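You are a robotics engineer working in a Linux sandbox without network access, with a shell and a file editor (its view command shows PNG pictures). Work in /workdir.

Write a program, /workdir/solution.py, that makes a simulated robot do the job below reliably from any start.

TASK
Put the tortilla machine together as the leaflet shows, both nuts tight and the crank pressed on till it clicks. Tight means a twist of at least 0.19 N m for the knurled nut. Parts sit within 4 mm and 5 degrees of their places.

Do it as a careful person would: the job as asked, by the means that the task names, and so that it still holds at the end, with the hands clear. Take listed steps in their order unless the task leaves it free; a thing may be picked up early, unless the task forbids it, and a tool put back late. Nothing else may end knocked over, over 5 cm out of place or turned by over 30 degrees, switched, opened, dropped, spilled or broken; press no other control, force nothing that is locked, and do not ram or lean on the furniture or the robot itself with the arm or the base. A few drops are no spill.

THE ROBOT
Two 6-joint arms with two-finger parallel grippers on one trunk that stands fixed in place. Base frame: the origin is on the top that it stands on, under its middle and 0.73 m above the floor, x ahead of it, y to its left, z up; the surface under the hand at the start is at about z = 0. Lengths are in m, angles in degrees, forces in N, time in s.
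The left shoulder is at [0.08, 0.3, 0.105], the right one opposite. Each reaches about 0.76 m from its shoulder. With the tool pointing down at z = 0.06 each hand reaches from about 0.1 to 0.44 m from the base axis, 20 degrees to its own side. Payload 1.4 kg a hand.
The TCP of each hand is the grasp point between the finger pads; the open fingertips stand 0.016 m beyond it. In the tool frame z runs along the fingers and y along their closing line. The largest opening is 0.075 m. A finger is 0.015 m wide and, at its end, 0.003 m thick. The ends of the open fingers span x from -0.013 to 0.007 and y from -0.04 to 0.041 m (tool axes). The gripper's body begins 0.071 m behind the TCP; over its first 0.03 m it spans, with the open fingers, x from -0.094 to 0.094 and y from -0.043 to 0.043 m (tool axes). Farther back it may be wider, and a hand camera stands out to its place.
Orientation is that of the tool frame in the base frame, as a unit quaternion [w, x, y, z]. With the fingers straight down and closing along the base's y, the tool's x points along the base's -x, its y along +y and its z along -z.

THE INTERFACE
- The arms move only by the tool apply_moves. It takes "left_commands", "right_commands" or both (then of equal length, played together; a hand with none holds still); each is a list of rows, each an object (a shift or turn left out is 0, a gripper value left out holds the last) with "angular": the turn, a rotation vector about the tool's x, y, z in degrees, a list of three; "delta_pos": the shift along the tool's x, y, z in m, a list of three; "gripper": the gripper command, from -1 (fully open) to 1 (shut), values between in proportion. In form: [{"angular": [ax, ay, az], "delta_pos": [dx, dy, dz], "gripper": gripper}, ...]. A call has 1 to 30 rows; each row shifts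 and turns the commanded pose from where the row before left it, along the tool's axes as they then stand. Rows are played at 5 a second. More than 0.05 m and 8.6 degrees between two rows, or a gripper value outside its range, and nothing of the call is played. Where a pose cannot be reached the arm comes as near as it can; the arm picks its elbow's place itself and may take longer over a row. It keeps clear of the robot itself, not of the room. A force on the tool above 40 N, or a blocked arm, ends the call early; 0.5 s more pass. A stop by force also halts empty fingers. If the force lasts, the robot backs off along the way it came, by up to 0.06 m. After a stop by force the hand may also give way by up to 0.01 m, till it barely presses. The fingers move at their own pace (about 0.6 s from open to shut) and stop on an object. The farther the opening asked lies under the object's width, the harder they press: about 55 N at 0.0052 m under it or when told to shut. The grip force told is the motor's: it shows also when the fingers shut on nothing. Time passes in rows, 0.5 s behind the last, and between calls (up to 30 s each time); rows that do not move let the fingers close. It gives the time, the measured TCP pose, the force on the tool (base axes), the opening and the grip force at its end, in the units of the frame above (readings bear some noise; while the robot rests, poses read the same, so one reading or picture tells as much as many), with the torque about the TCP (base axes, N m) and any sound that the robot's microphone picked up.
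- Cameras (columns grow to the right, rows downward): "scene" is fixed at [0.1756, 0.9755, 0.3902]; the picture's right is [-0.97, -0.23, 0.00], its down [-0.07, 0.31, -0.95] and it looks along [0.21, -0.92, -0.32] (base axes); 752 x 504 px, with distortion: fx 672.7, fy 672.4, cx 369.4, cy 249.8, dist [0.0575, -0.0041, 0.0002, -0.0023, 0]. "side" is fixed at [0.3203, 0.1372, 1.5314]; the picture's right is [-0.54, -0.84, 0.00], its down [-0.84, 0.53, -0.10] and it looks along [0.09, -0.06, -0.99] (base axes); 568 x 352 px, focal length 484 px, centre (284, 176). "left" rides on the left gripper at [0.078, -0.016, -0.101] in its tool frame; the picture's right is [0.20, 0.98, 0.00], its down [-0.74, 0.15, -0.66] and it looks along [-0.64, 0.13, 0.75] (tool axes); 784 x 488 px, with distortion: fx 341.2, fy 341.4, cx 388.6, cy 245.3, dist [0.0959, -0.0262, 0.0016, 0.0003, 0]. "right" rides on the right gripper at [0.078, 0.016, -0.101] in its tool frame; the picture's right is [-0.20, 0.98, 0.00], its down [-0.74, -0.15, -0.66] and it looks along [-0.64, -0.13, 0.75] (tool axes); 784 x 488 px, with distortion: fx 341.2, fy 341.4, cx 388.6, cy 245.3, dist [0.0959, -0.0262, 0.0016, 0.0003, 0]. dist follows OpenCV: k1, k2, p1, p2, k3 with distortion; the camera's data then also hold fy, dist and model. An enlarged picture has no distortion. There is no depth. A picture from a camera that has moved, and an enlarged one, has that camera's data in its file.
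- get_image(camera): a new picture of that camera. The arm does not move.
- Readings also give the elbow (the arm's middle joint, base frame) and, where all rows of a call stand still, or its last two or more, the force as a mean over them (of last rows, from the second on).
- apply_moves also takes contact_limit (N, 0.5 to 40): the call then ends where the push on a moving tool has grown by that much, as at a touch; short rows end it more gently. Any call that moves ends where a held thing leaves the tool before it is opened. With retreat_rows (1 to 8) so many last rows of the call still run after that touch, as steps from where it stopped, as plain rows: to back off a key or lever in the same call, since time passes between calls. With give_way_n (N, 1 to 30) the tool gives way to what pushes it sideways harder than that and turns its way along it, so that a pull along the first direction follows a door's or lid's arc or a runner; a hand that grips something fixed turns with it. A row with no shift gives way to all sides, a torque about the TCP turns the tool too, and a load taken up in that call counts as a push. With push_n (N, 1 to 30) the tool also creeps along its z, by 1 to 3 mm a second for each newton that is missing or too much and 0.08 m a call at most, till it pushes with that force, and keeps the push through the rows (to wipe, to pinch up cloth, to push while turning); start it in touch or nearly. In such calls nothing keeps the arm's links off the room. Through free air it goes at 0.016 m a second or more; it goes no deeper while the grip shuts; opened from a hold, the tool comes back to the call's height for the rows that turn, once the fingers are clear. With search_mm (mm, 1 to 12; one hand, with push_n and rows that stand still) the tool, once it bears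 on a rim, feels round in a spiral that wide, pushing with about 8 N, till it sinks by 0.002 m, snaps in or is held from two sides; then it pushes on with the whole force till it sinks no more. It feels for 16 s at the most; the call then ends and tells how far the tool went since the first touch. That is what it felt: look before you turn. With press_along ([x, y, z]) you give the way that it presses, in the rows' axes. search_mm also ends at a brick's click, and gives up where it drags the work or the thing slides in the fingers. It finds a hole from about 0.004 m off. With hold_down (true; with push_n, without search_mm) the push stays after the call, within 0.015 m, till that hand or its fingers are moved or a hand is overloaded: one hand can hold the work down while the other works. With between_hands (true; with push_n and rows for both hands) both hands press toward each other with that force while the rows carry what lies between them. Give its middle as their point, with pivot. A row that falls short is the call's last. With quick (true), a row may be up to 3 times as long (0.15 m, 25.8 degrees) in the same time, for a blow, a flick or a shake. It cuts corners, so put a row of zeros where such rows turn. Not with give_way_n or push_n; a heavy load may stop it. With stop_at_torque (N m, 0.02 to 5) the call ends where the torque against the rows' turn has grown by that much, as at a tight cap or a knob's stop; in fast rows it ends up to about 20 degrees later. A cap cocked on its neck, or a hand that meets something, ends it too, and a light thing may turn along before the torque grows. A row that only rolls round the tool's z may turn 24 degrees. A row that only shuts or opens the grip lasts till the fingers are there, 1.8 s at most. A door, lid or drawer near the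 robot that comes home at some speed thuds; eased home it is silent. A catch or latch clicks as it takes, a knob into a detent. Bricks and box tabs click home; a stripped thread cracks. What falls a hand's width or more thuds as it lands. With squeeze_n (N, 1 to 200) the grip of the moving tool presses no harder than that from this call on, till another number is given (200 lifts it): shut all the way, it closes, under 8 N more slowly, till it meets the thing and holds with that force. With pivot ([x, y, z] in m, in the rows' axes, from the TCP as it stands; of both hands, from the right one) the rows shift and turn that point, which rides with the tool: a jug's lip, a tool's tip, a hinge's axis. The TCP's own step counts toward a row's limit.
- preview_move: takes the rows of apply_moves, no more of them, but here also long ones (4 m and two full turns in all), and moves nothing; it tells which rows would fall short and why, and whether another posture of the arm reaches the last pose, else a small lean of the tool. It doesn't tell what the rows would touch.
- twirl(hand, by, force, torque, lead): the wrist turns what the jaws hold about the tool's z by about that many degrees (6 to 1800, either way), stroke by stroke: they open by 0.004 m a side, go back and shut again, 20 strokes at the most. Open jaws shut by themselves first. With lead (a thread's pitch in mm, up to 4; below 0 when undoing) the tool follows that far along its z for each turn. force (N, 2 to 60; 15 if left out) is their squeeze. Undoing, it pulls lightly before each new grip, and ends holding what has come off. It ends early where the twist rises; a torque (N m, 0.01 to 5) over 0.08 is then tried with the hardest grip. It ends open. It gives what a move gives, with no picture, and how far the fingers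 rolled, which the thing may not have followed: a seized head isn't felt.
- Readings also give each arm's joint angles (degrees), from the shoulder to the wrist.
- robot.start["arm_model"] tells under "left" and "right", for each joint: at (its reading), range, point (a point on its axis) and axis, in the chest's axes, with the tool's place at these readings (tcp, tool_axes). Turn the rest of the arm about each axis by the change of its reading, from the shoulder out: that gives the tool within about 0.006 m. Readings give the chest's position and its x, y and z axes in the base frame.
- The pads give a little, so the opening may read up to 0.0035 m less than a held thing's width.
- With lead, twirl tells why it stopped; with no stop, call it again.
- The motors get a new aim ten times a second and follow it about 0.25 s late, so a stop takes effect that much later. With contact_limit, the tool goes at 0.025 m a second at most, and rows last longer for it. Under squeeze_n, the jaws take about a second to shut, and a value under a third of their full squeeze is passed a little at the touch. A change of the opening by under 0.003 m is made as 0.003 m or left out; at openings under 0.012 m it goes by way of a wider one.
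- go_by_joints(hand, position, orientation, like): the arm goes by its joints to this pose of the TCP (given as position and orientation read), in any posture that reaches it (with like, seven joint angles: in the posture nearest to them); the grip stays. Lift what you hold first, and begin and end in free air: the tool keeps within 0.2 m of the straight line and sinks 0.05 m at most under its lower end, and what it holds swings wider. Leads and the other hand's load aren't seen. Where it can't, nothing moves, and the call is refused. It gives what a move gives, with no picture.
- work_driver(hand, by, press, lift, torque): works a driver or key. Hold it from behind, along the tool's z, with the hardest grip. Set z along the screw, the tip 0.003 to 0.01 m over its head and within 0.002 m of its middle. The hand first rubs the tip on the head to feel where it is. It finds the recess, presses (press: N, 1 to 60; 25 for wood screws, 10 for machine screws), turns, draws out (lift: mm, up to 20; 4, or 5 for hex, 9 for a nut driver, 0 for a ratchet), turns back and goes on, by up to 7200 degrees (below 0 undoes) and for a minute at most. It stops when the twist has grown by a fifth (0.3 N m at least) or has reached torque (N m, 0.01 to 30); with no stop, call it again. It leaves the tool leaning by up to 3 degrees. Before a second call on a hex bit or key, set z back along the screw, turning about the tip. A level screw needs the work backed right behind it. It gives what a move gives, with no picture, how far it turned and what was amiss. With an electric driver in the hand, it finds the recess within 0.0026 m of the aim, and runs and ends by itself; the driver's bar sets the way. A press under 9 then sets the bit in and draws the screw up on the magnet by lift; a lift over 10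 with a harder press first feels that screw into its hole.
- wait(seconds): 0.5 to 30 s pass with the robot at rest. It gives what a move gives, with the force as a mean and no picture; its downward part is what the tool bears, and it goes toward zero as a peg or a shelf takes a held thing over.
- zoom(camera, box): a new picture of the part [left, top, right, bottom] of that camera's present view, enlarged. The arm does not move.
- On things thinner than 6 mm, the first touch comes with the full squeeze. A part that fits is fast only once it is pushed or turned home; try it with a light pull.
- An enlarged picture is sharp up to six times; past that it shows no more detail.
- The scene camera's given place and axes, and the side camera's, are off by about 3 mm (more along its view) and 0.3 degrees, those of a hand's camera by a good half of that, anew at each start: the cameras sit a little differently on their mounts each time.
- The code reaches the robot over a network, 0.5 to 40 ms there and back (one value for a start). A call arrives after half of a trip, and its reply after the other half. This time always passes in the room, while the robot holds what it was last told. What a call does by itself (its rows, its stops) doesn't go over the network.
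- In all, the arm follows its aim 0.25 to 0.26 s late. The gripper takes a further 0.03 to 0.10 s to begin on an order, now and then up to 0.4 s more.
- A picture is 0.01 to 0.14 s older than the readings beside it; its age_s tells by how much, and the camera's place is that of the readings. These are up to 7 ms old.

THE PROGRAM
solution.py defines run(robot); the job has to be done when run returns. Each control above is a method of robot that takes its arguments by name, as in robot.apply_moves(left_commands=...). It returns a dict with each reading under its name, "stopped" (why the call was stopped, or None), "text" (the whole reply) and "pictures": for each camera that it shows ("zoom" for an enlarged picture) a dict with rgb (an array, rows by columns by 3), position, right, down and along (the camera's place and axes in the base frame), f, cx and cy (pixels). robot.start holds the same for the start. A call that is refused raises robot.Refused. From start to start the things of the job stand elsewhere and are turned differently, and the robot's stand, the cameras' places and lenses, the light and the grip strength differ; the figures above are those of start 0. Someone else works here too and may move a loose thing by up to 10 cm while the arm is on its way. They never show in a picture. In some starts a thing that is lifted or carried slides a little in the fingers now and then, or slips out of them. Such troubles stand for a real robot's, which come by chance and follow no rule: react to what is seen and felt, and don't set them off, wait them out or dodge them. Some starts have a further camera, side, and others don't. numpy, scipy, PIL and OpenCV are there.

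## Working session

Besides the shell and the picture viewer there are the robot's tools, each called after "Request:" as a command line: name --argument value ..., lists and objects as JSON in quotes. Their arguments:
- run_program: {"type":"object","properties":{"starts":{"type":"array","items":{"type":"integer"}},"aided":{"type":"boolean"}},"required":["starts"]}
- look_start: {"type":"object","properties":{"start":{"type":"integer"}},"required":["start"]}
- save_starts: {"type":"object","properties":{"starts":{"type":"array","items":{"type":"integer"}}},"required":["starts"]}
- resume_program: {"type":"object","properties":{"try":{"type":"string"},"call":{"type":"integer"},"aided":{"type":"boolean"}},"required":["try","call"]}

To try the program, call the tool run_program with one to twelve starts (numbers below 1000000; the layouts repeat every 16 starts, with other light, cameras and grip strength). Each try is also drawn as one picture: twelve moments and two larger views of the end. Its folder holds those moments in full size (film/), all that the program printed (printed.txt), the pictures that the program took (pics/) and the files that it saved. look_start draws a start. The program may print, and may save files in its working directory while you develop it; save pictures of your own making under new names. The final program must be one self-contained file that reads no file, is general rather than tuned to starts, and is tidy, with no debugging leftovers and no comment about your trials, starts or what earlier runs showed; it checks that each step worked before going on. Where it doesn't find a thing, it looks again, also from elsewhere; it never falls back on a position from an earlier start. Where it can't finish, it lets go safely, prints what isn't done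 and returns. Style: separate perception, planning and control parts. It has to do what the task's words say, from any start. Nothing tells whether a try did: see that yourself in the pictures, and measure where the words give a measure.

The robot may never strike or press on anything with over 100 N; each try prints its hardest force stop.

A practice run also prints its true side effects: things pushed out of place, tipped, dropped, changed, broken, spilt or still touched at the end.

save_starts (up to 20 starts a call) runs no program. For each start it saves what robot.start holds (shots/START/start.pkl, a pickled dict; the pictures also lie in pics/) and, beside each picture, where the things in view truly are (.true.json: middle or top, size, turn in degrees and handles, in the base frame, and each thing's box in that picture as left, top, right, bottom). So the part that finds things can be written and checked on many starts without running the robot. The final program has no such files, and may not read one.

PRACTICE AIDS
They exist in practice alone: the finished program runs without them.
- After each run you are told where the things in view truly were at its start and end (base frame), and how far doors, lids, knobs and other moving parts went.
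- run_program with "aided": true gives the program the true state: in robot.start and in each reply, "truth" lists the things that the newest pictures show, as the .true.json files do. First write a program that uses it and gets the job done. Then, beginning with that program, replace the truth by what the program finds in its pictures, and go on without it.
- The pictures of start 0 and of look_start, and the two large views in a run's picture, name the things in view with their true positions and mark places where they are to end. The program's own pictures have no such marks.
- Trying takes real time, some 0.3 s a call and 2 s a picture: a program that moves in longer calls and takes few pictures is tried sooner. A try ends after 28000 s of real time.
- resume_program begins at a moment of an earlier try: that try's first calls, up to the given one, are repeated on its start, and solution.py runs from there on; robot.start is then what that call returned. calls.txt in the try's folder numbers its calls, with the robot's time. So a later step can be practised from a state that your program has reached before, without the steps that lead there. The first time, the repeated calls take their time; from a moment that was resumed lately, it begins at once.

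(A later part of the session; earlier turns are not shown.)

```bash
cd /workdir && sed -n 305,365p src/i_job.py; cat probe.py; cat sol_mix.py; cat devrun.py
```

```text
    def hand_over(self, thing, seat):
        """Lifts a thing that lies awkwardly for the other hand to take and bring; tells whether there was a way."""
        grasp = self.approach(thing, seat, lifting_grips_of(thing.kind), choose_relay)
        if grasp is None:
            return False
        self.take(thing, grasp)
        self.move(grasp.hand, self.world.tools[grasp.hand].joints_at(grasp.meeting @ inverse(thing.place)))
        self.check_hold(thing, grasp)
        return self.bring(thing, seat)

    def leave(self, thing, seat, grasp):
        """Leaves the thing held in a seat, where it drops the last bit or, on a shaft, swings down."""
        self.go(grasp.hand, self.world.tools[grasp.hand].joints_at(self.goal(thing, seat, grasp, seat.stops[0])))
        self.check_hold(thing, grasp)
        self.hands.settle(grasp.hand, self.goal(thing, seat, grasp, seat.stops[0]), 1.5 * MM, 1)
        try:
            self.insert(thing, seat, grasp)
            if seat.snaps:
                self.press(thing, seat, grasp)
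        except Trouble:
            self.hands.glide(grasp.hand, self.goal(thing, seat, grasp, seat.stops[0]), 4 * MM)
            raise
        self.world.attach(thing, self.frame)
        self.world.loosen(thing, spread(1, 1, 1, 1.5, 1.5, 1.5))
        self.let_go(grasp.hand, thing, grasp.grip)
        if seat.snaps:
            thing.place = pose(thing.place[:3, 3]) @ turn(y=90)
            self.look(grasp.hand, thing, spread(1, 2, 1, 1, 15, 1))
        else:
            thing.place = shift(z=(seat.place @ grasp.variant - thing.place)[2, 3]) @ thing.place
            self.confirm(grasp.hand, thing, spread(2, 2, 3, 3, 3, 3))


class Strokes:
    """Turns a nut on its stud, down (sense 1) or up (-1), along the widest arc that a hand has room for."""

    PITCH, TIGHT = 1.0 * MM, 0.27

    def __init__(self, hands, nut, sense):
        self.hand, self.grip, arc = choose_stroke(hands.world, nut)
        if len(arc) < 6:
            raise Trouble("there is no room to turn the nut")
        self.hands, self.nut, self.sense, self.arc = hands, nut, sense, arc[::2 * sense]
        self.tool, self.opening = hands.world.tools[self.hand], self.grip.width + 7 * MM

    def poses(self, angles, rise=0.0):
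        middle = upright(self.nut.pose, self.nut.pose[2, 3] + rise)
        return np.array([middle @ turn(z=angle) @ self.grip.place for angle in angles])

    def above(self, share=0.0):
        """Joint angles from which the hand goes down onto the nut, that share of the way along the arc."""
        start = self.poses([self.arc[int(share * (len(self.arc) - 1))]])
        return self.tool.joints_at(leaned(self.tool, start @ shift(z=-22 * MM), start[0, :3, 3], 12)[0])

    def play(self, opening, poses, **options):
        rows = self.hands.rows(self.hand, self.tool.joints_at(poses), quick=True)
        return self.hands.send(self.hand, [self.hands.finger_row(opening), *rows, {}], quick=True, **options)

    def turn(self):
        """Grips the nut and turns it; tells whether it held out against the twist for tight."""
"""practice only: after each nut is done, twist it slowly with rising torque stops and log whether it truly turns"""
from devrun import *
def nut_yaw(job,hand,seat):
    job.hands.picture(hand); p=(job.frame.pose@seat.home)[:3,3]
    ts=[t for t in CUR['r'].truth or [] if 'nut' in t['name'] and np.linalg.norm(np.array(t['centre'][:2])-p[:2])<0.02]
    return ts and (ts[0].get('yaw'),ts[0]['centre'][2])
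def probe(job,out,seat):
    try:
        s=Strokes(job.hands,seat.part,1); h=job.hands
        job.go(s.hand,s.above(),s.opening); job.confirm(s.hand,seat.part,spread(1,1,2,2,2,.1))
        log('PROBE start',s.hand,nut_yaw(job,s.hand,seat))
        h.glide(s.hand,s.poses(s.arc[:1],MM)[0],5*MM)
        for torque in (0.19,0.25,0.32):
            h.set_fingers(s.hand,0.0); t0=h.reply[s.hand+'_wrist_torque']; a=s.tool.pose; y0=nut_yaw(job,s.hand,seat)
            stopped=h.send(s.hand,h.rows(s.hand,s.tool.joints_at(s.poses(s.arc[0]-1.0*np.arange(1,31)))),stop_at_torque=torque)
            log('PROBE',torque,stopped,'hand turned %.1f'%gap(a,s.tool.pose)[1],'tz',t0[2],h.reply[s.hand+'_wrist_torque'][2],'nut',y0,nut_yaw(job,s.hand,seat))
            s.swing_back(seat.home[2,3])
        job.withdraw(s.hand)
    except Exception: log('PROBE failed',traceback.format_exc())
def install(): wrap(Job,'tighten',None,probe)
import sys; sys.path.insert(0,'/workdir')
from devrun import *
@guarded
def run(robot):
    job=begin(robot); CUR['limit']=1900; n=int(os.getcwd().split('start')[-1].split('_')[0])
    if n>=1600:
        import chaos; chaos.overturn(job,chaos.PLANS[n//1600-1])
    elif n>=1000:
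        import chaos; chaos.drops(job)
    else:
        if 800<=n<900:
            import probe; probe.install()
        log('UNDONE',job.carry_out())
"""dev harness: logging, overlays, checkpoints"""
import os,io,traceback
from devtools import *
import dl
KINDS={('K',n):k for n,k in vars(dl).items() if isinstance(k,Kind)}
class Pk(pickle.Pickler):
    def persistent_id(s,o):
        if isinstance(o,Kind): return [n for n,k in KINDS.items() if k is o][0] if o in KINDS.values() else ('S',o.name)
        if isinstance(o,Proxy): return ('R','')
class Un(pickle.Unpickler):
    def persistent_load(s,p):
        p=tuple(p)
        return s.robot if p[0]=='R' else KINDS[p] if p[0]=='K' else [k for k in STORED.values() if k.name==p[1]][0]
class Proxy:
    def __init__(s,r): s.r=r; s.n=0; s.start=r.start; s.Refused=r.Refused; s.t=0; s.truth=None
    def __getattr__(s,name):
        f=getattr(s.r,name)
        def g(**k):
            s.n+=1; rep=f(**k); s.t=rep.get('t',s.t)
            if name=='apply_moves':
                with open('moves.pkl','ab') as fh: pickle.dump((s.n,k,{a:b for a,b in rep.items() if a not in('pictures','truth')},[t.kind.name for t in CUR['job'].world.things if isinstance(t.parent,Tool)]),fh)
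            if rep.get('truth') and name in('get_image',): s.truth=rep['truth']
            if any(w in rep.get('text','').lower() for w in('click','sound','thud','crack','hear')): log('SOUND',[l for l in rep['text'].split('\n') if any(w in l.lower() for w in('click','sound','thud','crack','hear'))])
            if s.t>CUR.get('limit',3000): raise SystemError('time limit')
            if rep.get('stopped'): log('STOP',name,rep['stopped'])
            for key in rep:
                if key not in SEEN and not key.startswith(('left_','right_','left j','right j')): log('KEY',key,rep[key])
            return rep
        return g
CUR={}; SEEN={'head pan, tilt','stops so far','taken','t','pictures','text','stopped','truth','chest position','chest axes'}
def log(*a):
    r=CUR.get('r'); line='[%d %.0fs] '%(r.n,r.t) if r else ''
    with open('log.txt','a') as f: print(line+' '.join(map(str,a)),file=f)
def mm(T): t=to_twist(T); return '(%.1f %.1f %.1f|%.1f %.1f %.1f)'%(*t[:3]*1e3,*np.degrees(t[3:]))
def sig(C): d=np.sqrt(np.diag(C)); return 's(%.1f %.1f %.1f|%.1f %.1f %.1f)'%(*d[:3]*1e3,*np.degrees(d[3:]))
def wrap(cls,name,before=None,after=None):
    f=getattr(cls,name)
    def g(s,*a,**k):
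        if before: before(s,*a,**k)
        out=f(s,*a,**k)
        if after: after(s,out,*a,**k)
        return out
    setattr(cls,name,g)
def after_track_all(s,out,hand,view,sought=None,slack=None):
    if 'r' not in CUR: return
    r=CUR['r']
    if r.n!=CUR.get('lastpic'):
        CUR['lastpic']=r.n; os.makedirs('ov',exist_ok=True); cv2.imwrite('ov/%04d.jpg'%r.n,world_overlay(s.world,hand,view),[1,88])
    if sought is not None:
        w=s.world; fr=w.all(FRAME)[0]
        log(' look',hand[0],sought.kind.name,'merit %.2f'%out.merit,'' if out.taken else 'NOT TAKEN','moved',mm(inverse(CUR['before'])@w.between(fr,sought)[0]),'at',mm(w.between(fr,sought)[0]),sig(w.doubt(fr,sought)),CUR.get('fm',''))
def before_track_all(s,hand,view,sought=None,slack=None):
    CUR['fm']=-1
    if sought is not None: CUR['before']=s.world.between(s.world.all(FRAME)[0],sought)[0]
def after_track(s,out,hand,view,thing,slack=None,loose=None):
    CUR['last']=out
def after_anchor(s,out,*a): CUR['fm']='-' if out is None else '%s %.2f/%.0f'%(out.kind.name[:4],CUR['last'].merit,CUR['last'].length)
wrap(Sight,'anchor',None,after_anchor)
wrap(Sight,'track_all',before_track_all,after_track_all); wrap(Sight,'track',None,after_track)
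wrap(Hands,'set_fingers',None,lambda s,out,hand,o,**k:log(' fingers',hand[0],'%.1f -> %.1f'%(o*1e3,out*1e3),'F',s.reply[hand+'_gripper_force']))
def force(s,hand): return np.round(s.hands.reply.get(hand+'_contact_force'),0)
wrap(Worker,'lower',None,lambda s,out,thing,seat,grasp,a,b:log(' lower %.1f->%.1f: %.1f'%(a*1e3,b*1e3,out*1e3),force(s,grasp.hand)))
wrap(Worker,'wiggle',None,lambda s,out,thing,seat,grasp,h:log(' wiggle',out))
def after_approach(s,g,thing,seat,grips=None,choose=None):
    if g is None: log('approach: no grasp'); return
    log('approach',seat.name,g.hand,'c%.1f rel%.1f w%.1f'%(g.cost,g.release*1e3,g.grip.width*1e3),mm(g.grip.place),'' if g.meeting is None else 'MEETING '+mm(g.meeting))
wrap(Worker,'approach',None,after_approach)
wrap(Job,'attempt',None,lambda s,out,seat:(log('DONE' if seat.done else 'FAILED',seat.name,mm(seat.part.place) if seat.part else ''),save(s,seat.name)))
wrap(Worker,'sweep',lambda s,*a:log('sweep',[k.name for k in s.sight.missing()]),lambda s,out,*a:log('swept; missing',[k.name for k in s.sight.missing()]))
wrap(Worker,'search',lambda s,near,*a:log('search',np.round(near*1e3),[k.name for k in s.sight.missing()]),lambda s,out,near,*a:log('searched; missing',[k.name for k in s.sight.missing()]))
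wrap(Worker,'press',None,lambda s,out,thing,seat,grasp:log(' pressed',mm(s.world.between(s.frame,thing)[0])))
wrap(Job,'screw_down',None,lambda s,out,seat,bar,**k:log('screwed',[mm(b.lie()) for b in s.seats[2:4]]))
_mf=dl.misfit
def _misfit(*a):
    out=_mf(*a); log(' misfit %.2f'%(out*1e3)); return out
dl.misfit=_misfit
wrap(Worker,'look_again',lambda s,t:log('look again',t.kind.name))
wrap(Job,'slacken',None,lambda s,out,seat:log('slackened'))
wrap(Job,'inspect',None,lambda s,out:[log(' final',seat.name,seat.done,mm(inverse(seat.home)@seat.lie())) for seat in s.seats])
def after_survey(job,out):
    s=int(os.getcwd().split('start')[-1].split('_')[0])%16
    fy=[t for t in truth_list(s) if 'frame' in t['name']][0]['centre'][1]; log('survey',compare(job.world,truth_list(s)),'rack',None if job.world.rack is None else ((job.world.rack[:2,3]-[0.819,fy-0.365])*1e3).round()); save(job,'survey')
wrap(Worker,'survey',None,after_survey)
wrap(Job,'straighten',lambda s,seat,aside:log('straighten from',mm(seat.lie()),'to %.1f'%(aside*1e3)),lambda s,out,seat,aside:log('straightened',mm(seat.lie())))
wrap(Worker,'post_lookout',None,lambda s,out,hand,thing:log(' lookout',out,np.round(s.world.tools[hand].q)))
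def after_send(s,out,hand,rows,**k):
    if k.get('quick'): log(' stroke',len(rows),s.reply[hand+'_contact_force'],s.reply[hand+'_wrist_torque'],'%.1f'%(s.reply[hand+'_opening']*1e3),'lag',mm(inverse(forward(hand,s.wish[hand]))@forward(hand,s.world.tools[hand].q)))
wrap(Hands,'send',None,after_send)
import builtins
dl.print=lambda *a:(log('PRINT',*a),builtins.print(*a))
def save(job,tag):
    r=CUR['r']; os.makedirs('st',exist_ok=True); rep=job.hands.reply; job.hands.reply={k:v for k,v in rep.items() if k!='pictures'}
    with open('st/%d.pkl'%r.n,'wb') as f: Pk(f).dump(job)
    import resource; log('== checkpoint',tag,'cpu %.0f'%time.process_time(),'mem %.0f'%(resource.getrusage(0).ru_maxrss/1e3))
def load(path,robot):
    with open(path,'rb') as f: u=Un(f); u.robot=robot; job=u.load()
    vars(job.sight).setdefault('mirages',[]); vars(job.sight).setdefault('last_seen',{}); return job
def begin(robot,resume=None):
    r=Proxy(robot); CUR['r']=r
    if resume:
        job=load('/workdir/runs/%s/st/%d.pkl'%resume,r); r.n=resume[1]
        fresh=leaflet()
        for a,b in zip(fresh,job.seats): a.part=b.part; a.done=b.done; a.tries=getattr(b,'tries',0)
        job.seats=fresh; job.unseen=getattr(job,'unseen',None)
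    else: job=Job(r)
    CUR['job']=job; return job
def guarded(f):
    def run(robot):
        try: f(robot)
        except Exception: log(traceback.format_exc())
    return run
def true(*names):
    log('   TRUE',[(t['name'].split()[-1],np.round(np.array(t['centre'])*1e3).astype(int).tolist(),t.get('yaw'),t.get('tilt')) for t in CUR['r'].truth or [] if any(n in t['name'] for n in names)])
```

```bash
cd /workdir && sed -n 1,330p src/g_plan.py
```

```text
# =============================================================================
# Planning: clearance and paths
# =============================================================================

JOINT_LEVERS = np.array([5.5, 5.5, 5.5, 4.5, 4.0, 4.0]) * MM
AMPLE = 12 * MM
CAMERA = np.array([78, 0, -101]) * MM
LOOKOUTS = np.array([np.r_[yaw, reach, swing, roll] for yaw, reach, swing, roll in itertools.product(
    range(-20, 61, 10), ((-19, 110, 85), (-8, 92, 83), (8, 81, 84), (-2, 95, 68)),
    (75, 90, 105), range(-60, 61, 30))], float)


def stride(a, b):
    """About how far the hand travels between two sets of joint angles."""
    return np.linalg.norm((a - b) * JOINT_LEVERS, axis=-1)


def skin(shape, edge_count, spot_count):
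    return np.vstack([points[::max(1, len(points) // count)]
                      for points, count in ((shape.points, edge_count), (shape.spots, spot_count))])


def grown(solids, margin):
    """A shape that surrounds the solids by a margin (mm)."""
    steps = margin * np.vstack([np.eye(3), -np.eye(3)])
    return Shape([Solid((solid.corners[:, None] / MM + steps).reshape(-1, 3)) for solid in solids], spacing=0.1)


FINGERS = skin(Shape(gripper_shape(0.02).solids[1:4]), 130, 50) + [0, 0.01, 0]
CARRIAGE = skin(Shape([box((-94, 10), (-23, 0), (-71, -49))]), 36, 1)
HAND_BODY = Shape([box((-94, 10), (-43, 43), (-78, -49)), box((-95, -15), (-29, 29), (-166, -78)),
                   box((72, 98), (-31, 31), (-124, -95)), box((-15, 72), (-14, 14), (-135, -108))])
PALM = skin(HAND_BODY, 260, 160)
WRIST_BODY = Shape([box((-30, 74), (-35, 35), (-35, 38)), turned(2, [(-30, 30), (96, 30)], centre=(74, 0))])
WRIST_PARTS = skin(WRIST_BODY, 70, 110)
FOREARM_BODY = Shape([box((0, 245), (-32, 32), (28, 92))], spacing=0.1)
FOREARM_END = skin(Shape([box((150, 245), (-32, 32), (28, 92))]), 30, 20)

TRUNK = Shape([turned(2, [(0, 60), (50, 60), (108, 44)], sides=12),
               tapered([((-22, 22), (-22, 22), 108), ((-190, -146), (-22, 22), 450)])], spacing=0.1)
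ARM_FOOT = Shape([turned(2, [(0, 62), (160, 62)], sides=12)], spacing=0.1)
RACK_ROOM = [grown([solid], 10) for solid in RACK.shape.solids if solid.corners[:, 0].min() < -0.25]


@functools.lru_cache(maxsize=None)
def finger_room(millimetres):
    return grown(gripper_at(millimetres).solids, 2)


def hand_points(opening):
    """Points on the gripper in the tool's axes, and the extra room that each is given."""
    jaw = np.vstack([FINGERS, CARRIAGE]) - [0, opening / 2, 0]
    margins = np.r_[np.zeros(len(FINGERS)), np.full(len(CARRIAGE), 3 * MM)]
    return np.vstack([jaw, jaw * [1, -1, 1], PALM]), np.r_[margins, margins, np.full(len(PALM), 3 * MM)]


def overreach(points):
    """How far points stand out toward the back of the table, where the leaflet leans."""
    return np.max(points[:, 0] - 0.51 - 0.3 * points[:, 2])


class Space:
    """Tells how much room a hand, and what it holds, has among the known things."""

    def __init__(self, world, hand, load=None, without=(), alone=False):
        self.tool = world.tools[hand]
        self.load = np.zeros((0, 3)) if load is None else carry(load.place, skin(load.kind.shape, 300, 100))
        things = [(thing.kind.shape, thing.pose) for thing in world.things
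                  if thing is not load and thing not in without]
        things += [(TRUNK, np.eye(4))] + [(ARM_FOOT, shift(*arm_base(name)[:2])) for name in HANDS]
        things += [(shape, world.rack) for shape in RACK_ROOM if world.rack is not None]
        self.things = [(shape, inverse(place), carry(place, shape.centre)) for shape, place in things]
        self.other = world.tools[other_hand(hand)]
        if not alone:
            self.add_other_arm(self.other.q, self.other.opening)

    def add_other_arm(self, q, opening):
        frames = arm_frames(self.other.hand, self.other.true_joints(q))
        _, elbow, bend, _, _ = pose(self.other.offset) @ np.array(frames)
        parts = [(FOREARM_BODY, elbow), (WRIST_BODY, bend), (HAND_BODY, self.other.pose_at(q)),
                 (finger_room(round(opening / MM)), self.other.pose_at(q))]
        self.things += [(shape, inverse(place), carry(place, shape.centre)) for shape, place in parts]

    def points(self, q, opening):
        frames = arm_frames(self.tool.hand, self.tool.true_joints(q))
        points, margins = hand_points(opening)
        points = np.vstack([carry(frames[-1] @ self.tool.place, np.vstack([points, self.load])),
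                            carry(frames[2], WRIST_PARTS), carry(frames[1], FOREARM_END)]) + self.tool.offset
        return points, np.r_[margins, np.zeros(len(self.load)), np.full(len(WRIST_PARTS) + len(FOREARM_END), 3 * MM)]

    def room(self, q, opening, enough=-1.0):
        """The least clearance, up to AMPLE; the search ends once it is under enough."""
        points, margins = self.points(q, opening)
        least = min(AMPLE, np.min(points[:, 2] - margins))
        low, high = points.min(axis=0), points.max(axis=0)
        for shape, back, middle in self.things:
            if least < enough:
                break
            if np.linalg.norm(middle - np.clip(middle, low, high)) < shape.radius + AMPLE:
                local = carry(back, points)
                near = np.all(np.abs(local - shape.centre) < shape.half_size + least + 5 * MM, axis=1)
                if near.any():
                    least = min(least, np.min(-shape.depth(local[near]) - margins[near]))
        return least

    def overreach(self, q):
        return overreach(self.points(q, 0.04)[0])

    def roomy(self, q):
        """Whether the hand, with its fingers shut, is well clear of everything."""
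        return self.overreach(q) < 0 and self.room(q, 0.0, AMPLE) >= AMPLE

    def waypoints(self, start, goal):
        """Postures above the ends, and then at random ever wider about the way."""
        ends = self.tool.pose_at(start), self.tool.pose_at(goal)
        yield from self.tool.joints_at(np.array([shift(z=rise) @ end for rise in (0.04, 0.09) for end in ends]))
        for size in np.linspace(0.4, 2.5, 500):
            share = np.clip(DICE.uniform(-0.3, 1.3), 0, 1)
            yield start + share * (goal - start) + size * DICE.normal((0, -9, -3, -3, 0, 0), (9, 10, 12, 12, 7, 14))

    def path(self, start, goal, opening):
        """Joint angles to pass through from start to goal: two trees grow from the ends until they meet."""
        ends = [(q, self.room(q, opening) - MM) for q in (start, goal)]
        farthest = max(self.overreach(start), self.overreach(goal), 0) + 12 * MM

        def free(q):
            need = min(AMPLE - MM, *(room + 0.2 * stride(q, end) for end, room in ends))
            return self.room(q, opening, need) >= need and self.overreach(q) < farthest

        def steps(a, b):
            return np.linspace(a, b, 2 + int(stride(a, b) / (7 * MM)))[1:]

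        def grow(tree, target):
            route = min(tree, key=lambda route: stride(route[-1], target))
            way = steps(route[-1], target)
            reached = len(list(itertools.takewhile(free, way)))
            if reached == len(way) or reached > 2:
                tree.append(route + [target if reached == len(way) else way[reached * 3 // 4]])
            return reached == len(way)

        def shortened(route):
            points = [q for a, b in zip(route, route[1:]) for q in np.linspace(a, b, 3, False)] + route[-1:]
            kept = [0]
            while kept[-1] < len(points) - 1:
                kept.append(next((k for k in range(len(points) - 1, kept[-1] + 1, -1)
                                  if all(map(free, DICE.permutation(steps(points[kept[-1]], points[k]))))),
                                 kept[-1] + 1))
            return [points[k] for k in kept]

        trees = [[start]], [[goal]]
        if all(map(free, DICE.permutation(steps(start, goal)))):
            return [goal]
        for count, target in enumerate(self.waypoints(start, goal)):
            near, far = trees[count % 2], trees[1 - count % 2]
            size = len(near)
            if slack(target) > 3:
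                grow(near, target)
            if len(near) > size and grow(far, near[-1][-1]):
                return shortened(shortened(trees[1][-1] + trees[0][-1][-2::-1])[::-1])[1:]
        raise Trouble(f"no free way for the {self.tool.hand} hand")


def blindness(world, hand, q, point):
    """How poorly a point is seen from those joint angles."""
    ray = carry(inverse(world.tools[hand].pose_at(q) @ world.cameras[hand].place), point)
    return np.linalg.norm(ray) + 0.4 * np.linalg.norm(unit(ray) - unit([0, -0.3, 1]))


def viewpoints(world, point):
    """Hands and joint angles from which a point on the table is seen, the best first and all well apart."""
    eyes = []
    for hand, q in sorted(itertools.product(HANDS, LOOKOUTS),
                          key=lambda view: blindness(world, *view, point * [1, 1, 0]) + DICE.uniform(0, 0.03)):
        eye = carry(world.tools[hand].pose_at(q), CAMERA)
        if all(np.linalg.norm(eye - other) > 0.08 for other in eyes) and Space(world, hand, alone=True).roomy(q):
            eyes.append(eye)
            yield hand, q


def visibility(world, hand, q, thing):
    """How much of a thing's edges a hand's camera would see from those joint angles, and how large."""
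    tools = {name: tool.pose_at(q if name == hand else tool.q) for name, tool in world.tools.items()}
    camera = tools[hand] @ world.cameras[hand].place
    points = carry(thing.pose, skin(thing.kind.shape, 80, 1))
    rays = carry(inverse(camera), points)
    shown = np.all(np.abs(rays[:, :2]) < rays[:, 2:] * [0.95, 0.6], axis=1)
    covers = [(gripper_at(0 if name == hand else 30), place) for name, place in tools.items()]
    for shape, place in covers + [(other.kind.shape, other.pose) for other in world.things if other is not thing]:
        back = inverse(place)
        shown[shown] = ~shape.hides(carry(back, camera[:3, 3]), carry(back, points[shown]))
    return np.sum(1 / np.linalg.norm(rays[shown], axis=1))


def choose_lookout(world, hand, thing):
    """Joint angles from which an idle hand sees a thing well and keeps to its side of the other arm, or None."""
    side, busy, space = side_of(hand), world.tools[other_hand(hand)], Space(world, hand)
    border = np.max(side * Space(world, busy.hand, world.load(busy.hand)).points(busy.q, busy.opening)[0][:, 1])
    scores = [visibility(world, hand, q, thing) for q in LOOKOUTS]
    for score, q in sorted(zip(scores, LOOKOUTS), key=first, reverse=True):
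        if score > 0 and np.min(side * space.points(q, 0.0)[0][:, 1]) > border + 25 * MM and space.roomy(q):
            return q
    return None


# =============================================================================
# Planning: grips
# =============================================================================

class Grip:
    """The tool's pose in a part's axes, and the part's width there."""

    def __init__(self, place, width, cost):
        self.place, self.width, self.cost = place, width, cost


def pinches(point, across, width, depth, cost=0.0):
    """Grips from all sides on a point (mm), closing along a direction, the tips that far past the point."""
    across = unit(across)
    aside = unit(np.cross(across, EY if abs(across[1]) < 0.9 else EX))
    for sign, angle in itertools.product(SIDES, range(0, 360, 10)):
        axes = np.c_[aside, sign * across, np.cross(aside, sign * across)]
        yield Grip(pose(np.array(point) * MM, axes) @ turn(y=angle) @ at(2, 0, depth - 15.5), width * MM, cost)


def round_pinches(point, axis, width, depth, cost=0.0):
    for angle in range(0, 180, 12):
        yield from pinches(point, turn(*angle * np.eye(3)[axis])[:3, 0], width, depth, cost)


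def past_the_end(grips, x):
    """Grips near one end of a plate; dearer are those whose camera does not look past that end and down along it."""
    for grip in grips:
        camera = carry(grip.place, CAMERA) / MM
        grip.cost += 0 if camera[0] * np.sign(x) > 95 and camera[2] > 150 else 6
        yield grip


def clear_of_part(kind, grip, opening, room):
    points, margins = hand_points(opening)
    points = carry(grip.place, points)
    near = np.all(np.abs(points - kind.shape.centre) < kind.shape.half_size + 4 * MM, axis=1)
    return np.min(-kind.shape.depth(points[near]) - margins[near], initial=1) > room


def usable(kind, sets):
    grips = itertools.chain(*sets.get("roller" if kind in (WHITE, BLUE) else kind.name, list)())
    return [grip for grip in grips if clear_of_part(kind, grip, grip.width + 4 * MM, 0.8 * MM)]


@functools.lru_cache(maxsize=None)
def grips_of(kind):
    """The grips in which a part can be built in."""
    return usable(kind, {
        "roller": lambda: [round_pinches((0, 5, 0), 1, 46, 11), round_pinches((0, 5, 0), 1, 46, 6, 0.6)],
        "bearing bar": lambda: [pinches((x, 0, 22.8), EY, 18, depth, abs(x) / 20 + (8 - depth) / 5)
                                for x in (0, -14, 14, -36, 36) for depth in (8, 5)],
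        "nut": lambda: [round_pinches((0, 0, 10), 2, 24.8, 5)],
        "gear guard": lambda: [past_the_end(pinches((x, -4, 96.8), EY, 12, depth, (11 - depth) / 8), x)
                               for x in (-36, 36) for depth in (11, 7)],
        "hopper": lambda: [pinches((0, side * 49.55, 44), EY, 3, 9, 0.3) for side in SIDES]
        + [pinches((side * 35.4, y, 44), EX, 3, 9, abs(y) / 30) for side in SIDES for y in (0, -18, 18)],
        "lid": lambda: [round_pinches((0, 0, 29.5), 2, 25.4, 8)],
        "slide": lambda: [pinches((-59, 0, 21), EY, 38.4, 7), pinches((-59, 0, 22), EX, 5.8, 9)],
        "crank": lambda: [pinches((x, -22.8, 0), EY, 4.8, 5.5, (x - 21.5) / 5) for x in (21.5, 24)],
    })


@functools.lru_cache(maxsize=None)
def lifting_grips_of(kind):
    """The grips in which a part that has fallen over, or lies hemmed in, can at least be lifted."""
    return grips_of(kind) + usable(kind, {
        "roller": lambda: [pinches(carry(turn(y=angle), (0, 81.75, 16)), EY, 7.5, 7) for angle in range(0, 360, 30)],
        "bearing bar": lambda: [pinches((side * 23.5, 0, 8), across, width, 4)
                                for side in SIDES for across, width in ((EX, 9.9), (EY, 11.3))]
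        + [pinches((side * 41, 0, 22.8), EZ, 7.8, 5) for side in SIDES],
        "nut": lambda: [round_pinches((0, 0, 10), 2, 24.8, 2.5)],
        "gear guard": lambda: [pinches((x, -6, 96.85), EZ, 3.5, depth, (3 - depth) / 2)
                               for x in (-25, 0, 25) for depth in (3, 1.5, 0)]
        + [pinches((x, 0, z), EY, 4, 7) for x in (-47, 0, 47) for z in (6, 45, 85)],
        "hopper": lambda: [pinches((side * 40, y, 9.5), EX, 10, 1, abs(y) / 30) for side in SIDES for y in (-56, 56)],
        "lid": lambda: [pinches((0, 0, 4), EX, 66, 3)]
        + [pinches(point, EZ, 12, 9) for side in SIDES for point in ((side * 28, 0, 6), (0, side * 42, 6))],
        "crank": lambda: [round_pinches((52.2, -52, 0), 1, 20, 4)],
    })


def pokes(kind, point, direction):
    """Poses of the shut fingers, in a part's axes, whose tips push on a point (mm)."""
    aside = unit(np.cross(direction, EZ if abs(direction[2]) < 0.9 else EX))
    straight = pose(rotation=np.c_[aside, np.cross(direction, aside), direction])
    tips, grips = hand_points(0.0)[0], []
    for slant, bearing, roll in itertools.product((20, 35, 47, 58, 68), range(0, 360, 20), range(0, 360, 30)):
        place = straight @ turn(z=bearing) @ turn(y=slant) @ turn(z=roll - bearing)
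        points = carry(place, tips)
        foremost = points[(points @ direction > np.max(points[tips[:, 2] > 0] @ direction) - MM) & (tips[:, 2] > 0)]
        grip = Grip(pose(np.array(point) * MM - foremost.mean(axis=0)) @ place, 0.0, (slant / 45) ** 2)
        if clear_of_part(kind, grip, 0.0, -1.2 * MM):
            grips.append(grip)
    return grips


class Seat:
    """Where a part goes in the machine's axes, and how it gets there.

    It comes in against way_out, halts for a look at each of the stops, and is let go within the early range.
    The variants are the poses that count as the same, each with its cost. The seat lies where
    the parts in the bearing seats have come to lie; a part is driven on from it to its home.
    """

    def __init__(self, name, kind, place, stops, way_out=EZ, early=(0, 0), variants=None, home=(0, 0, 0), bearers=(),
                 play=2.0, aim=1.0, snaps=False):
        self.name, self.kind, self.place, self.bearers, self.snaps = name, kind, place, bearers, snaps
        self.play, self.aim = play * MM, aim * MM
        self.stops, self.way_out, self.early = np.array(stops) * MM, np.array(way_out, float), np.array(early) * MM
        self.variants = variants or [(same, 0.0) for same in kind.same]
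        self.home, self.part, self.done, self.tries = at(*home) @ place, None, False, 0

    def lie(self):
        """The pose of the part that is in this seat; of those that look the same, the one most like its home."""
        return nearest_twin(self.kind, self.part.place, self.home)

    def offset(self):
        """The level shift and turn by which the bearing parts together lie off their homes."""
        if not self.bearers or not all(seat.part for seat in self.bearers):
            return np.eye(4)
        return level_fit(np.vstack([carry(seat.home, seat.kind.shape.corners) for seat in self.bearers]),
                         np.vstack([carry(seat.lie(), seat.kind.shape.corners) for seat in self.bearers]))
```

```bash
cd /workdir && sed -n 330,603p src/g_plan.py; sed -n 285,306p src/i_job.py
```

```text
    def pose(self, frame, variant, height=0.0):
        return frame.pose @ self.offset() @ pose(self.way_out * height) @ self.place @ variant

    def only(self, place, like, way_out):
        """A seat at that place, for the part that is already here, turned the way it is."""
        return Seat(self.name, self.kind, place, (10,), way_out, variants=[(inverse(place) @ like, 0.0)],
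                    bearers=self.bearers)


def leaned(tool, poses, pivots, most):
    """The poses, tipped outward about a point, or each about its own, by as little as brings them into reach."""
    pivots, out = np.broadcast_to(pivots, (len(poses), 3)), poses.copy()
    axis = unit(np.cross(pivots.mean(axis=0) - arm_base(tool.hand), EZ))
    for angle in np.linspace(most, 0, 5):
        tipped = turn(*angle * axis) @ poses
        tipped[:, :3, 3] += pivots - carry(turn(*angle * axis), pivots)
        good = slack(tool.joints_at(tipped)) > 3
        out[good] = tipped[good]
    return out


def posture_costs(tool, poses):
    """Joint angles for tool poses, and a cost for nearness to the joints' limits and for leaning."""
    q = tool.joints_at(poses)
    margin = slack(q)
    lean = np.degrees(np.arccos(np.clip(-poses[..., 2, 2], -1, 1)))
    camera_height = (poses @ [0.097, 0, -0.095, 1])[..., 2]
    cost = (lean / 45) ** 2 + 2 * ramp(margin, 14, 2) ** 2 + 2 * ramp(q[..., 2], 45, 15) ** 2
    return q, np.where((margin > 2) & (camera_height > 12 * MM) & (lean < 85), cost, np.inf)


def flatness(poses):
    """A cost for tool poses from which the camera looks straight down, and so shows heights and tilts poorly."""
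    return 1.5 * ramp(np.degrees(np.arccos(np.clip(poses[..., 2, :3] @ unit(CAMERA), -1, 1))), 28, 10)


def crowding(room, least=0.7 * MM):
    return np.inf if room < least else 3 * ramp(room, 7 * MM, 0) ** 2 + 3 * ramp(room, 2.5 * MM, 0)


class Grasp:
    """A hand and a grip with which a part can be taken and brought to a seat."""

    NEAR, BACK, LIFT, SPARE = 16 * MM, 45 * MM, 28 * MM, 14 * MM

    def __init__(self, hand, grip, variant, release, cost, meeting=None):
        self.hand, self.grip, self.variant, self.release, self.cost = hand, grip, variant, release, cost
        self.meeting, self.failures = meeting, 0

    @property
    def opening(self):
        return self.grip.width and self.grip.width + self.SPARE

    def held_at(self, opening):
        """Whether fingers that are told to shut, and stand that far apart, still hold the part."""
        return opening > max(self.grip.width - 5 * MM, 0.3 * self.grip.width)

    def poses(self, tool, thing):
        return taking_poses(tool, thing.pose, self.grip.place[None], thing.held)[0]

    def in_part_axes(self, cov):
        """A covariance given about the tool's axes, in those of the part held."""
        return adjoint(self.grip.place) @ cov @ adjoint(self.grip.place).T


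def taking_poses(tool, part, places, in_the_air):
    """For each grip, the tool's poses on the part, near it, back from it for a look, and with the part lifted."""
    points, origin, lift = (part @ places)[:, :3, 3], part[:3, 3], 0.0 if in_the_air else Grasp.LIFT
    tools = leaned(tool, part @ places, points, 6)
    return np.stack([tools, leaned(tool, tools @ shift(z=-Grasp.NEAR), origin, 4),
                     leaned(tool, tools @ shift(z=-Grasp.BACK), points, 16),
                     leaned(tool, shift(z=lift) @ tools, origin + lift * EZ, 8)], axis=1)


def taking_postures(tool, thing, grips, shunned):
    """For each grip, the joint angles of its taking poses, and a cost that does not yet count the room."""
    places = np.array([grip.place for grip in grips])
    poses = taking_poses(tool, thing.pose, places, thing.held)
    joints, costs = posture_costs(tool, poses)
    askew = np.degrees(np.linalg.norm((poses[:, 0] - thing.pose @ places)[:, :3, 1], axis=1))
    own = [grip.cost + 3 * ((tool.hand, grip) in shunned) for grip in grips]
    return joints, own + 0.8 * askew + np.maximum(costs[:, 0], 0.5 * costs.max(axis=1))


def seating_postures(tool, frame, seat, grips, costs):
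    """The grips (by number) and variants in which a hand reaches a seat, each with its cost added to the one given."""
    places, some = np.array([grip.place for grip in grips]), np.flatnonzero(np.isfinite(costs))
    for variant, extra in seat.variants:
        goals = np.array([seat.pose(frame, variant, height) for height in (0, seat.stops[0])]) @ places[some, None]
        totals = costs[some] + extra + posture_costs(tool, goals)[1].max(axis=1) + flatness(goals[:, 0])
        yield from ((total, tool.hand, k, variant) for total, k in zip(totals, some) if np.isfinite(total))


def taking_cost(space, grip, joints):
    cost = 0.0
    for q, opening in [(q, grip.width and grip.width + Grasp.SPARE) for q in joints] + [(joints[0], grip.width)]:
        cost = max(cost, crowding(space.room(q, opening, 0)))
        if cost == np.inf:
            return cost
    return cost + ramp(max(space.overreach(q) for q in joints[[0, 3]]), 0, 0.1) * 6


def leaving_cost(space, seat, grip, tool):
    """The cost of letting go at the seat, and how far short of it that has to be."""
    best, hover = (np.inf, 0.0), space.tool.joints_at(pose(seat.way_out * seat.stops[0]) @ tool)
    if space.room(hover, grip.width, 3 * MM) < 3 * MM:
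        return best
    for release in np.arange(seat.early[0], seat.early[1] + 0.1 * MM, 1.5 * MM):
        there = pose(seat.way_out * release) @ tool
        poses = np.array([there, pose(seat.way_out * 8 * MM) @ there,
                          there @ shift(z=-10 * MM), there @ shift(z=-25 * MM)])
        cost = 0.0
        for q in space.tool.joints_at(poses):
            cost = max(cost, crowding(space.room(q, grip.width + 4 * MM, 0)) if slack(q) > 0 else np.inf)
            if cost == np.inf:
                break
        best = min(best, (cost + (release - seat.early[0]) / (4 * MM), release))
        if cost < 0.4:
            break
    return best


def choose_grasp(world, thing, seat, grips=None, shunned=()):
    """The cheapest way to take a thing where it lies and bring it to a seat, or None."""
    grips, frame = grips or grips_of(thing.kind), world.all(FRAME)[0]
    options, spaces, taking = [], {}, {}
    for hand, tool in world.tools.items():
        if thing.parent is not tool:
            spaces[hand] = Space(world, hand, without=[thing], alone=not thing.held)
            taking[hand], costs = taking_postures(tool, thing, grips, shunned)
            options += seating_postures(tool, frame, seat, grips, costs)
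    best, taken, tests = Grasp(None, None, None, 0.0, np.inf), {}, 0
    for total, hand, k, variant in sorted(options, key=first):
        if total > best.cost or tests > (500 if best.hand else 2500):
            break
        if (hand, k) not in taken:
            taken[hand, k] = taking_cost(spaces[hand], grips[k], taking[hand][k])
            tests += 1
        total += taken[hand, k]
        if total < best.cost:
            extra, release = leaving_cost(Space(world, hand, without=[thing], alone=True), seat, grips[k],
                                          seat.pose(frame, variant) @ grips[k].place)
            tests += 1
            if total + extra < best.cost:
                best = Grasp(hand, grips[k], variant, release, total + extra)
    return best if best.hand else None


def passable(options, more_cost, count=40):
    """A mixed handful of the cheaper options, as pairs of cost and grip number, that a further cost leaves possible."""
    options = sorted(options, key=lambda option: option[0] + DICE.uniform(0, 3))[:300]
    totals = ((cost + more_cost(*rest), rest[0]) for cost, _, *rest in options)
    return list(itertools.islice((total for total in totals if np.isfinite(total[0])), count))


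def holding_costs(tool, meetings, grip):
    """The cost of each of a part's poses in the air for a hand that comes from its own side to hold it there."""
    poses = (meetings @ grip.place)[:, None] @ np.array([np.eye(4), shift(z=-Grasp.BACK)])
    return np.where(side_of(tool.hand) * poses[:, 0, 1, 2] < -0.2, posture_costs(tool, poses)[1].max(axis=1), np.inf)


def meeting_cost(world, thing, meeting, grips):
    """How crowded it is when both hands, each in its grip, hold a thing at that pose or draw back from it."""
    cost = 0.0
    for hand, tool in world.tools.items():
        space, other = Space(world, hand, without=[thing], alone=True), grips[other_hand(hand)]
        space.add_other_arm(space.other.joints_at(meeting @ other.place), other.width)
        poses = taking_poses(tool, meeting, grips[hand].place[None], True)[0]
        cost += taking_cost(space, grips[hand], tool.joints_at(poses))
    return cost


def choose_relay(world, thing, seat, grips, shunned):
    """A grasp that lifts a thing, with a pose in the air from which the other hand can bring it to a seat, or None."""
    frame, finals, options = world.all(FRAME)[0], grips_of(thing.kind), []
    meetings = np.array([pose(DICE.uniform((0.22, -0.08, 0.22), (0.34, 0.08, 0.28)), axes)
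                         @ pose(-thing.kind.shape.centre)
                         for axes in Rotation.from_quat(DICE.normal(size=(1200, 4))).as_matrix()])
    for hand in HANDS:
        giver, taker = world.tools[hand], world.tools[other_hand(hand)]
        here, there = (Space(world, tool.hand, without=[thing], alone=True) for tool in (giver, taker))
        joints, costs = taking_postures(giver, thing, grips, shunned)
        lifts = passable([(costs[k], hand, k) for k in np.flatnonzero(np.isfinite(costs))],
                         lambda k: taking_cost(here, grips[k], joints[k]))
        puts = lifts and passable(
            seating_postures(taker, frame, seat, finals, np.array([grip.cost for grip in finals])),
            lambda k, way: leaving_cost(there, seat, finals[k], seat.pose(frame, way) @ finals[k].place)[0])
        gives = [(cost + holding_costs(giver, meetings, grips[k]), grips[k]) for cost, k in lifts]
        takes = [(cost + holding_costs(taker, meetings, finals[k]), finals[k]) for cost, k in puts]
        options += [(np.min(give + take), hand, meetings[np.argmin(give + take)], {hand: lift, taker.hand: final})
                    for (give, lift), (take, final) in itertools.product(gives, takes)]
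    best = Grasp(None, None, None, 0.0, np.inf)
    for total, hand, meeting, pair in sorted(options, key=first)[:900]:
        if total < best.cost:
            total += meeting_cost(world, thing, meeting, pair)
        if total < best.cost:
            best = Grasp(hand, pair[hand], np.eye(4), 0.0, total, meeting)
    return best if best.hand else None


def choose_put(world, thing, seat, grasp):
    """The cheapest way to leave a thing that is already held at a seat, or None."""
    frame, tool, hold = world.all(FRAME)[0], world.tools[grasp.hand], inverse(thing.place)
    space, options = Space(world, grasp.hand, without=[thing], alone=True), []
    for variant, extra in seat.variants:
        goals = np.array([seat.pose(frame, variant, height) for height in (0, seat.stops[0])]) @ hold
        cost = extra + posture_costs(tool, goals)[1].max()
        if np.isfinite(cost):
            extra, release = leaving_cost(space, seat, grasp.grip, goals[0])
            options.append(Grasp(grasp.hand, grasp.grip, variant, release, cost + extra))
    return min((option for option in options if np.isfinite(option.cost)), key=lambda option: option.cost, default=None)


def widest_arc(space, nut, grip):
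    """The turns of a nut's pose (degrees, clockwise) over the widest arc that a hand can follow in that grip."""
    angles = np.arange(180, -180, -6)
    joints = space.tool.joints_at(np.array([nut @ turn(z=angle) @ grip.place for angle in angles]))
    good = np.array([slack(q) > 5 and space.room(q, grip.width + 6 * MM, 0) > 0.5 * MM for q in joints])
    groups = itertools.groupby(range(2 * len(angles)), lambda k: good[k % len(angles)])
    runs = [list(run) for fine, run in groups if fine]
    return 180 - 6 * np.array(max(runs, key=len, default=[])[:29])


def choose_stroke(world, nut):
    """The hand, the grip and the arc for turning a nut that stands on its stud."""
    options = []
    for hand, lean in itertools.product(HANDS, (14, 22, 30)):
        grip = Grip(at(z=12.3) @ turn(y=180 - lean) @ at(2.8, 0, -10.5), 24.8 * MM, lean / 3)
        arc = widest_arc(Space(world, hand, without=[nut], alone=True), upright(nut.pose, nut.pose[2, 3]), grip)
        options.append((grip.cost - 6 * len(arc), hand, grip, arc))
    return min(options, key=first)[1:]


def lay_by(world, thing, stand=None, rest=0):
    """A seat where a part can be set down: its empty stand, or the bare table, best as it will lie in the machine."""
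    frame, kind, spots = world.all(FRAME)[0], thing.kind, []
    if stand is not None and stand.parent is None:
        return Seat(stand.kind.name, kind, inverse(frame.pose) @ stand.pose, (42, 29), early=(4.5, 6), play=4)
    others = [(other.kind.shape, inverse(other.pose)) for other in world.things if other is not thing]
    for x, y in itertools.product(np.arange(0.15, 0.47, 0.03), np.arange(-0.2, 0.21, 0.05)):
        for yaw in range(-180, 180, 30):
            place = shift(x, y) @ turn(z=yaw) @ kind.rests[rest]
            points = carry(place, skin(kind.shape, 40, 20)) * [1, 1, 0] + [0, 0, 4 * MM]
            if all(shape.depth(carry(back, points)).max() < -18 * MM for shape, back in others):
                askew = min(gap(turn(z=yaw), same)[1] for same in kind.same) if kind is not NUT else 0
                spots.append((inverse(frame.pose) @ place, askew / 20 + 8 * abs(x - 0.18)))
    return Seat("free spot", kind, np.eye(4), (30, 16), early=(0, 12),
                variants=sorted(spots, key=lambda spot: spot[1])[:90], play=16, aim=10)


def spins(axis, angles, cost):
    return [(turn(*angle * np.eye(3)[axis]), cost(angle)) for angle in angles]


def leaflet():
    """The seats in the leaflet's order; nuts, slide and crank are first set down short of their homes."""
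    rolled = spins(1, range(-180, 180, 15), lambda angle: min(abs(angle) / 6, 5))
    turned_nut = spins(2, range(0, 360, 15), lambda angle: 0.0)
    swung = spins(1, range(-30, 211, 15), lambda angle: abs(angle - 90) / 90)
    white = Seat("white roller", WHITE, at(SLOT_X, 0, AXLE_Z), (58, 31), variants=rolled)
    blue = Seat("blue roller", BLUE, at(-SLOT_X, 0, AXLE_Z), (58, 31), early=(0, 7.5), variants=rolled)
    bars = [Seat("bearing bar", BAR, at(0, side * WALL_Y, WALL_TOP - 18.9), (34, 22.5), early=(0, 4.5))
            for side in SIDES]
    nuts = [Seat("nut", NUT, at(0, side * WALL_Y, BAR_TOP + 6.4), (17, 7), variants=turned_nut, home=-6.4 * EZ)
            for side in SIDES]
    guard = Seat("gear guard", GUARD, at(0, 95, 11.8), (52, 41.5), early=(12, 18), play=3)
    hopper = Seat("hopper", HOPPER, at(0, 0, BAR_TOP - 7.5), (26, 11), bearers=bars)
    lid = Seat("lid", LID, at(0, 0, BAR_TOP + 37.4), (21, 10), bearers=[hopper])
    slide = Seat("slide", SLIDE, at(-50, 0, 11.8), (80, 68), way_out=(-1, 0, 0.12), early=(0, 12),
                 home=46.2 * EX, play=3.5)
    crank = Seat("crank", CRANK, at(SLOT_X, -88, AXLE_Z), (30, 17), way_out=-EY, variants=swung, home=2 * EY,
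                 bearers=[white], play=3.5, aim=0.6, snaps=True)
    return [white, blue, *bars, *nuts, guard, hopper, lid, slide, crank]
        tool, space = self.world.tools[hand], Space(self.world, hand, without=[thing])
        openings = [grip.width + spare * MM for spare in (11, 8, 6)]
        opening = next((wide for wide in openings if space.room(tool.q, wide) > 1.5 * MM), grip.width + 4 * MM)
        self.hands.bear(hand)
        self.hands.play(hand, [self.hands.wish[hand]] * 4, opening, pressing=True)
        self.world.loosen(tool, Tool.REST)
        self.withdraw(hand)

    def withdraw(self, hand):
        tool = self.world.tools[hand]
        back = np.array([tool.pose @ shift(z=-step * MM) for step in (6, 12, 18, 25, 32)])
        self.hands.play(hand, tool.joints_at(leaned(tool, back, tool.pose[:3, 3], 12)))

    def bring(self, thing, seat):
        """Takes a thing and leaves it in a seat; tells whether there was a way to do so."""
        grasp = self.approach(thing, seat)
        if grasp is not None:
            self.take(thing, grasp)
            self.leave(thing, seat, grasp)
        return grasp is not None

    def hand_over(self, thing, seat):
```

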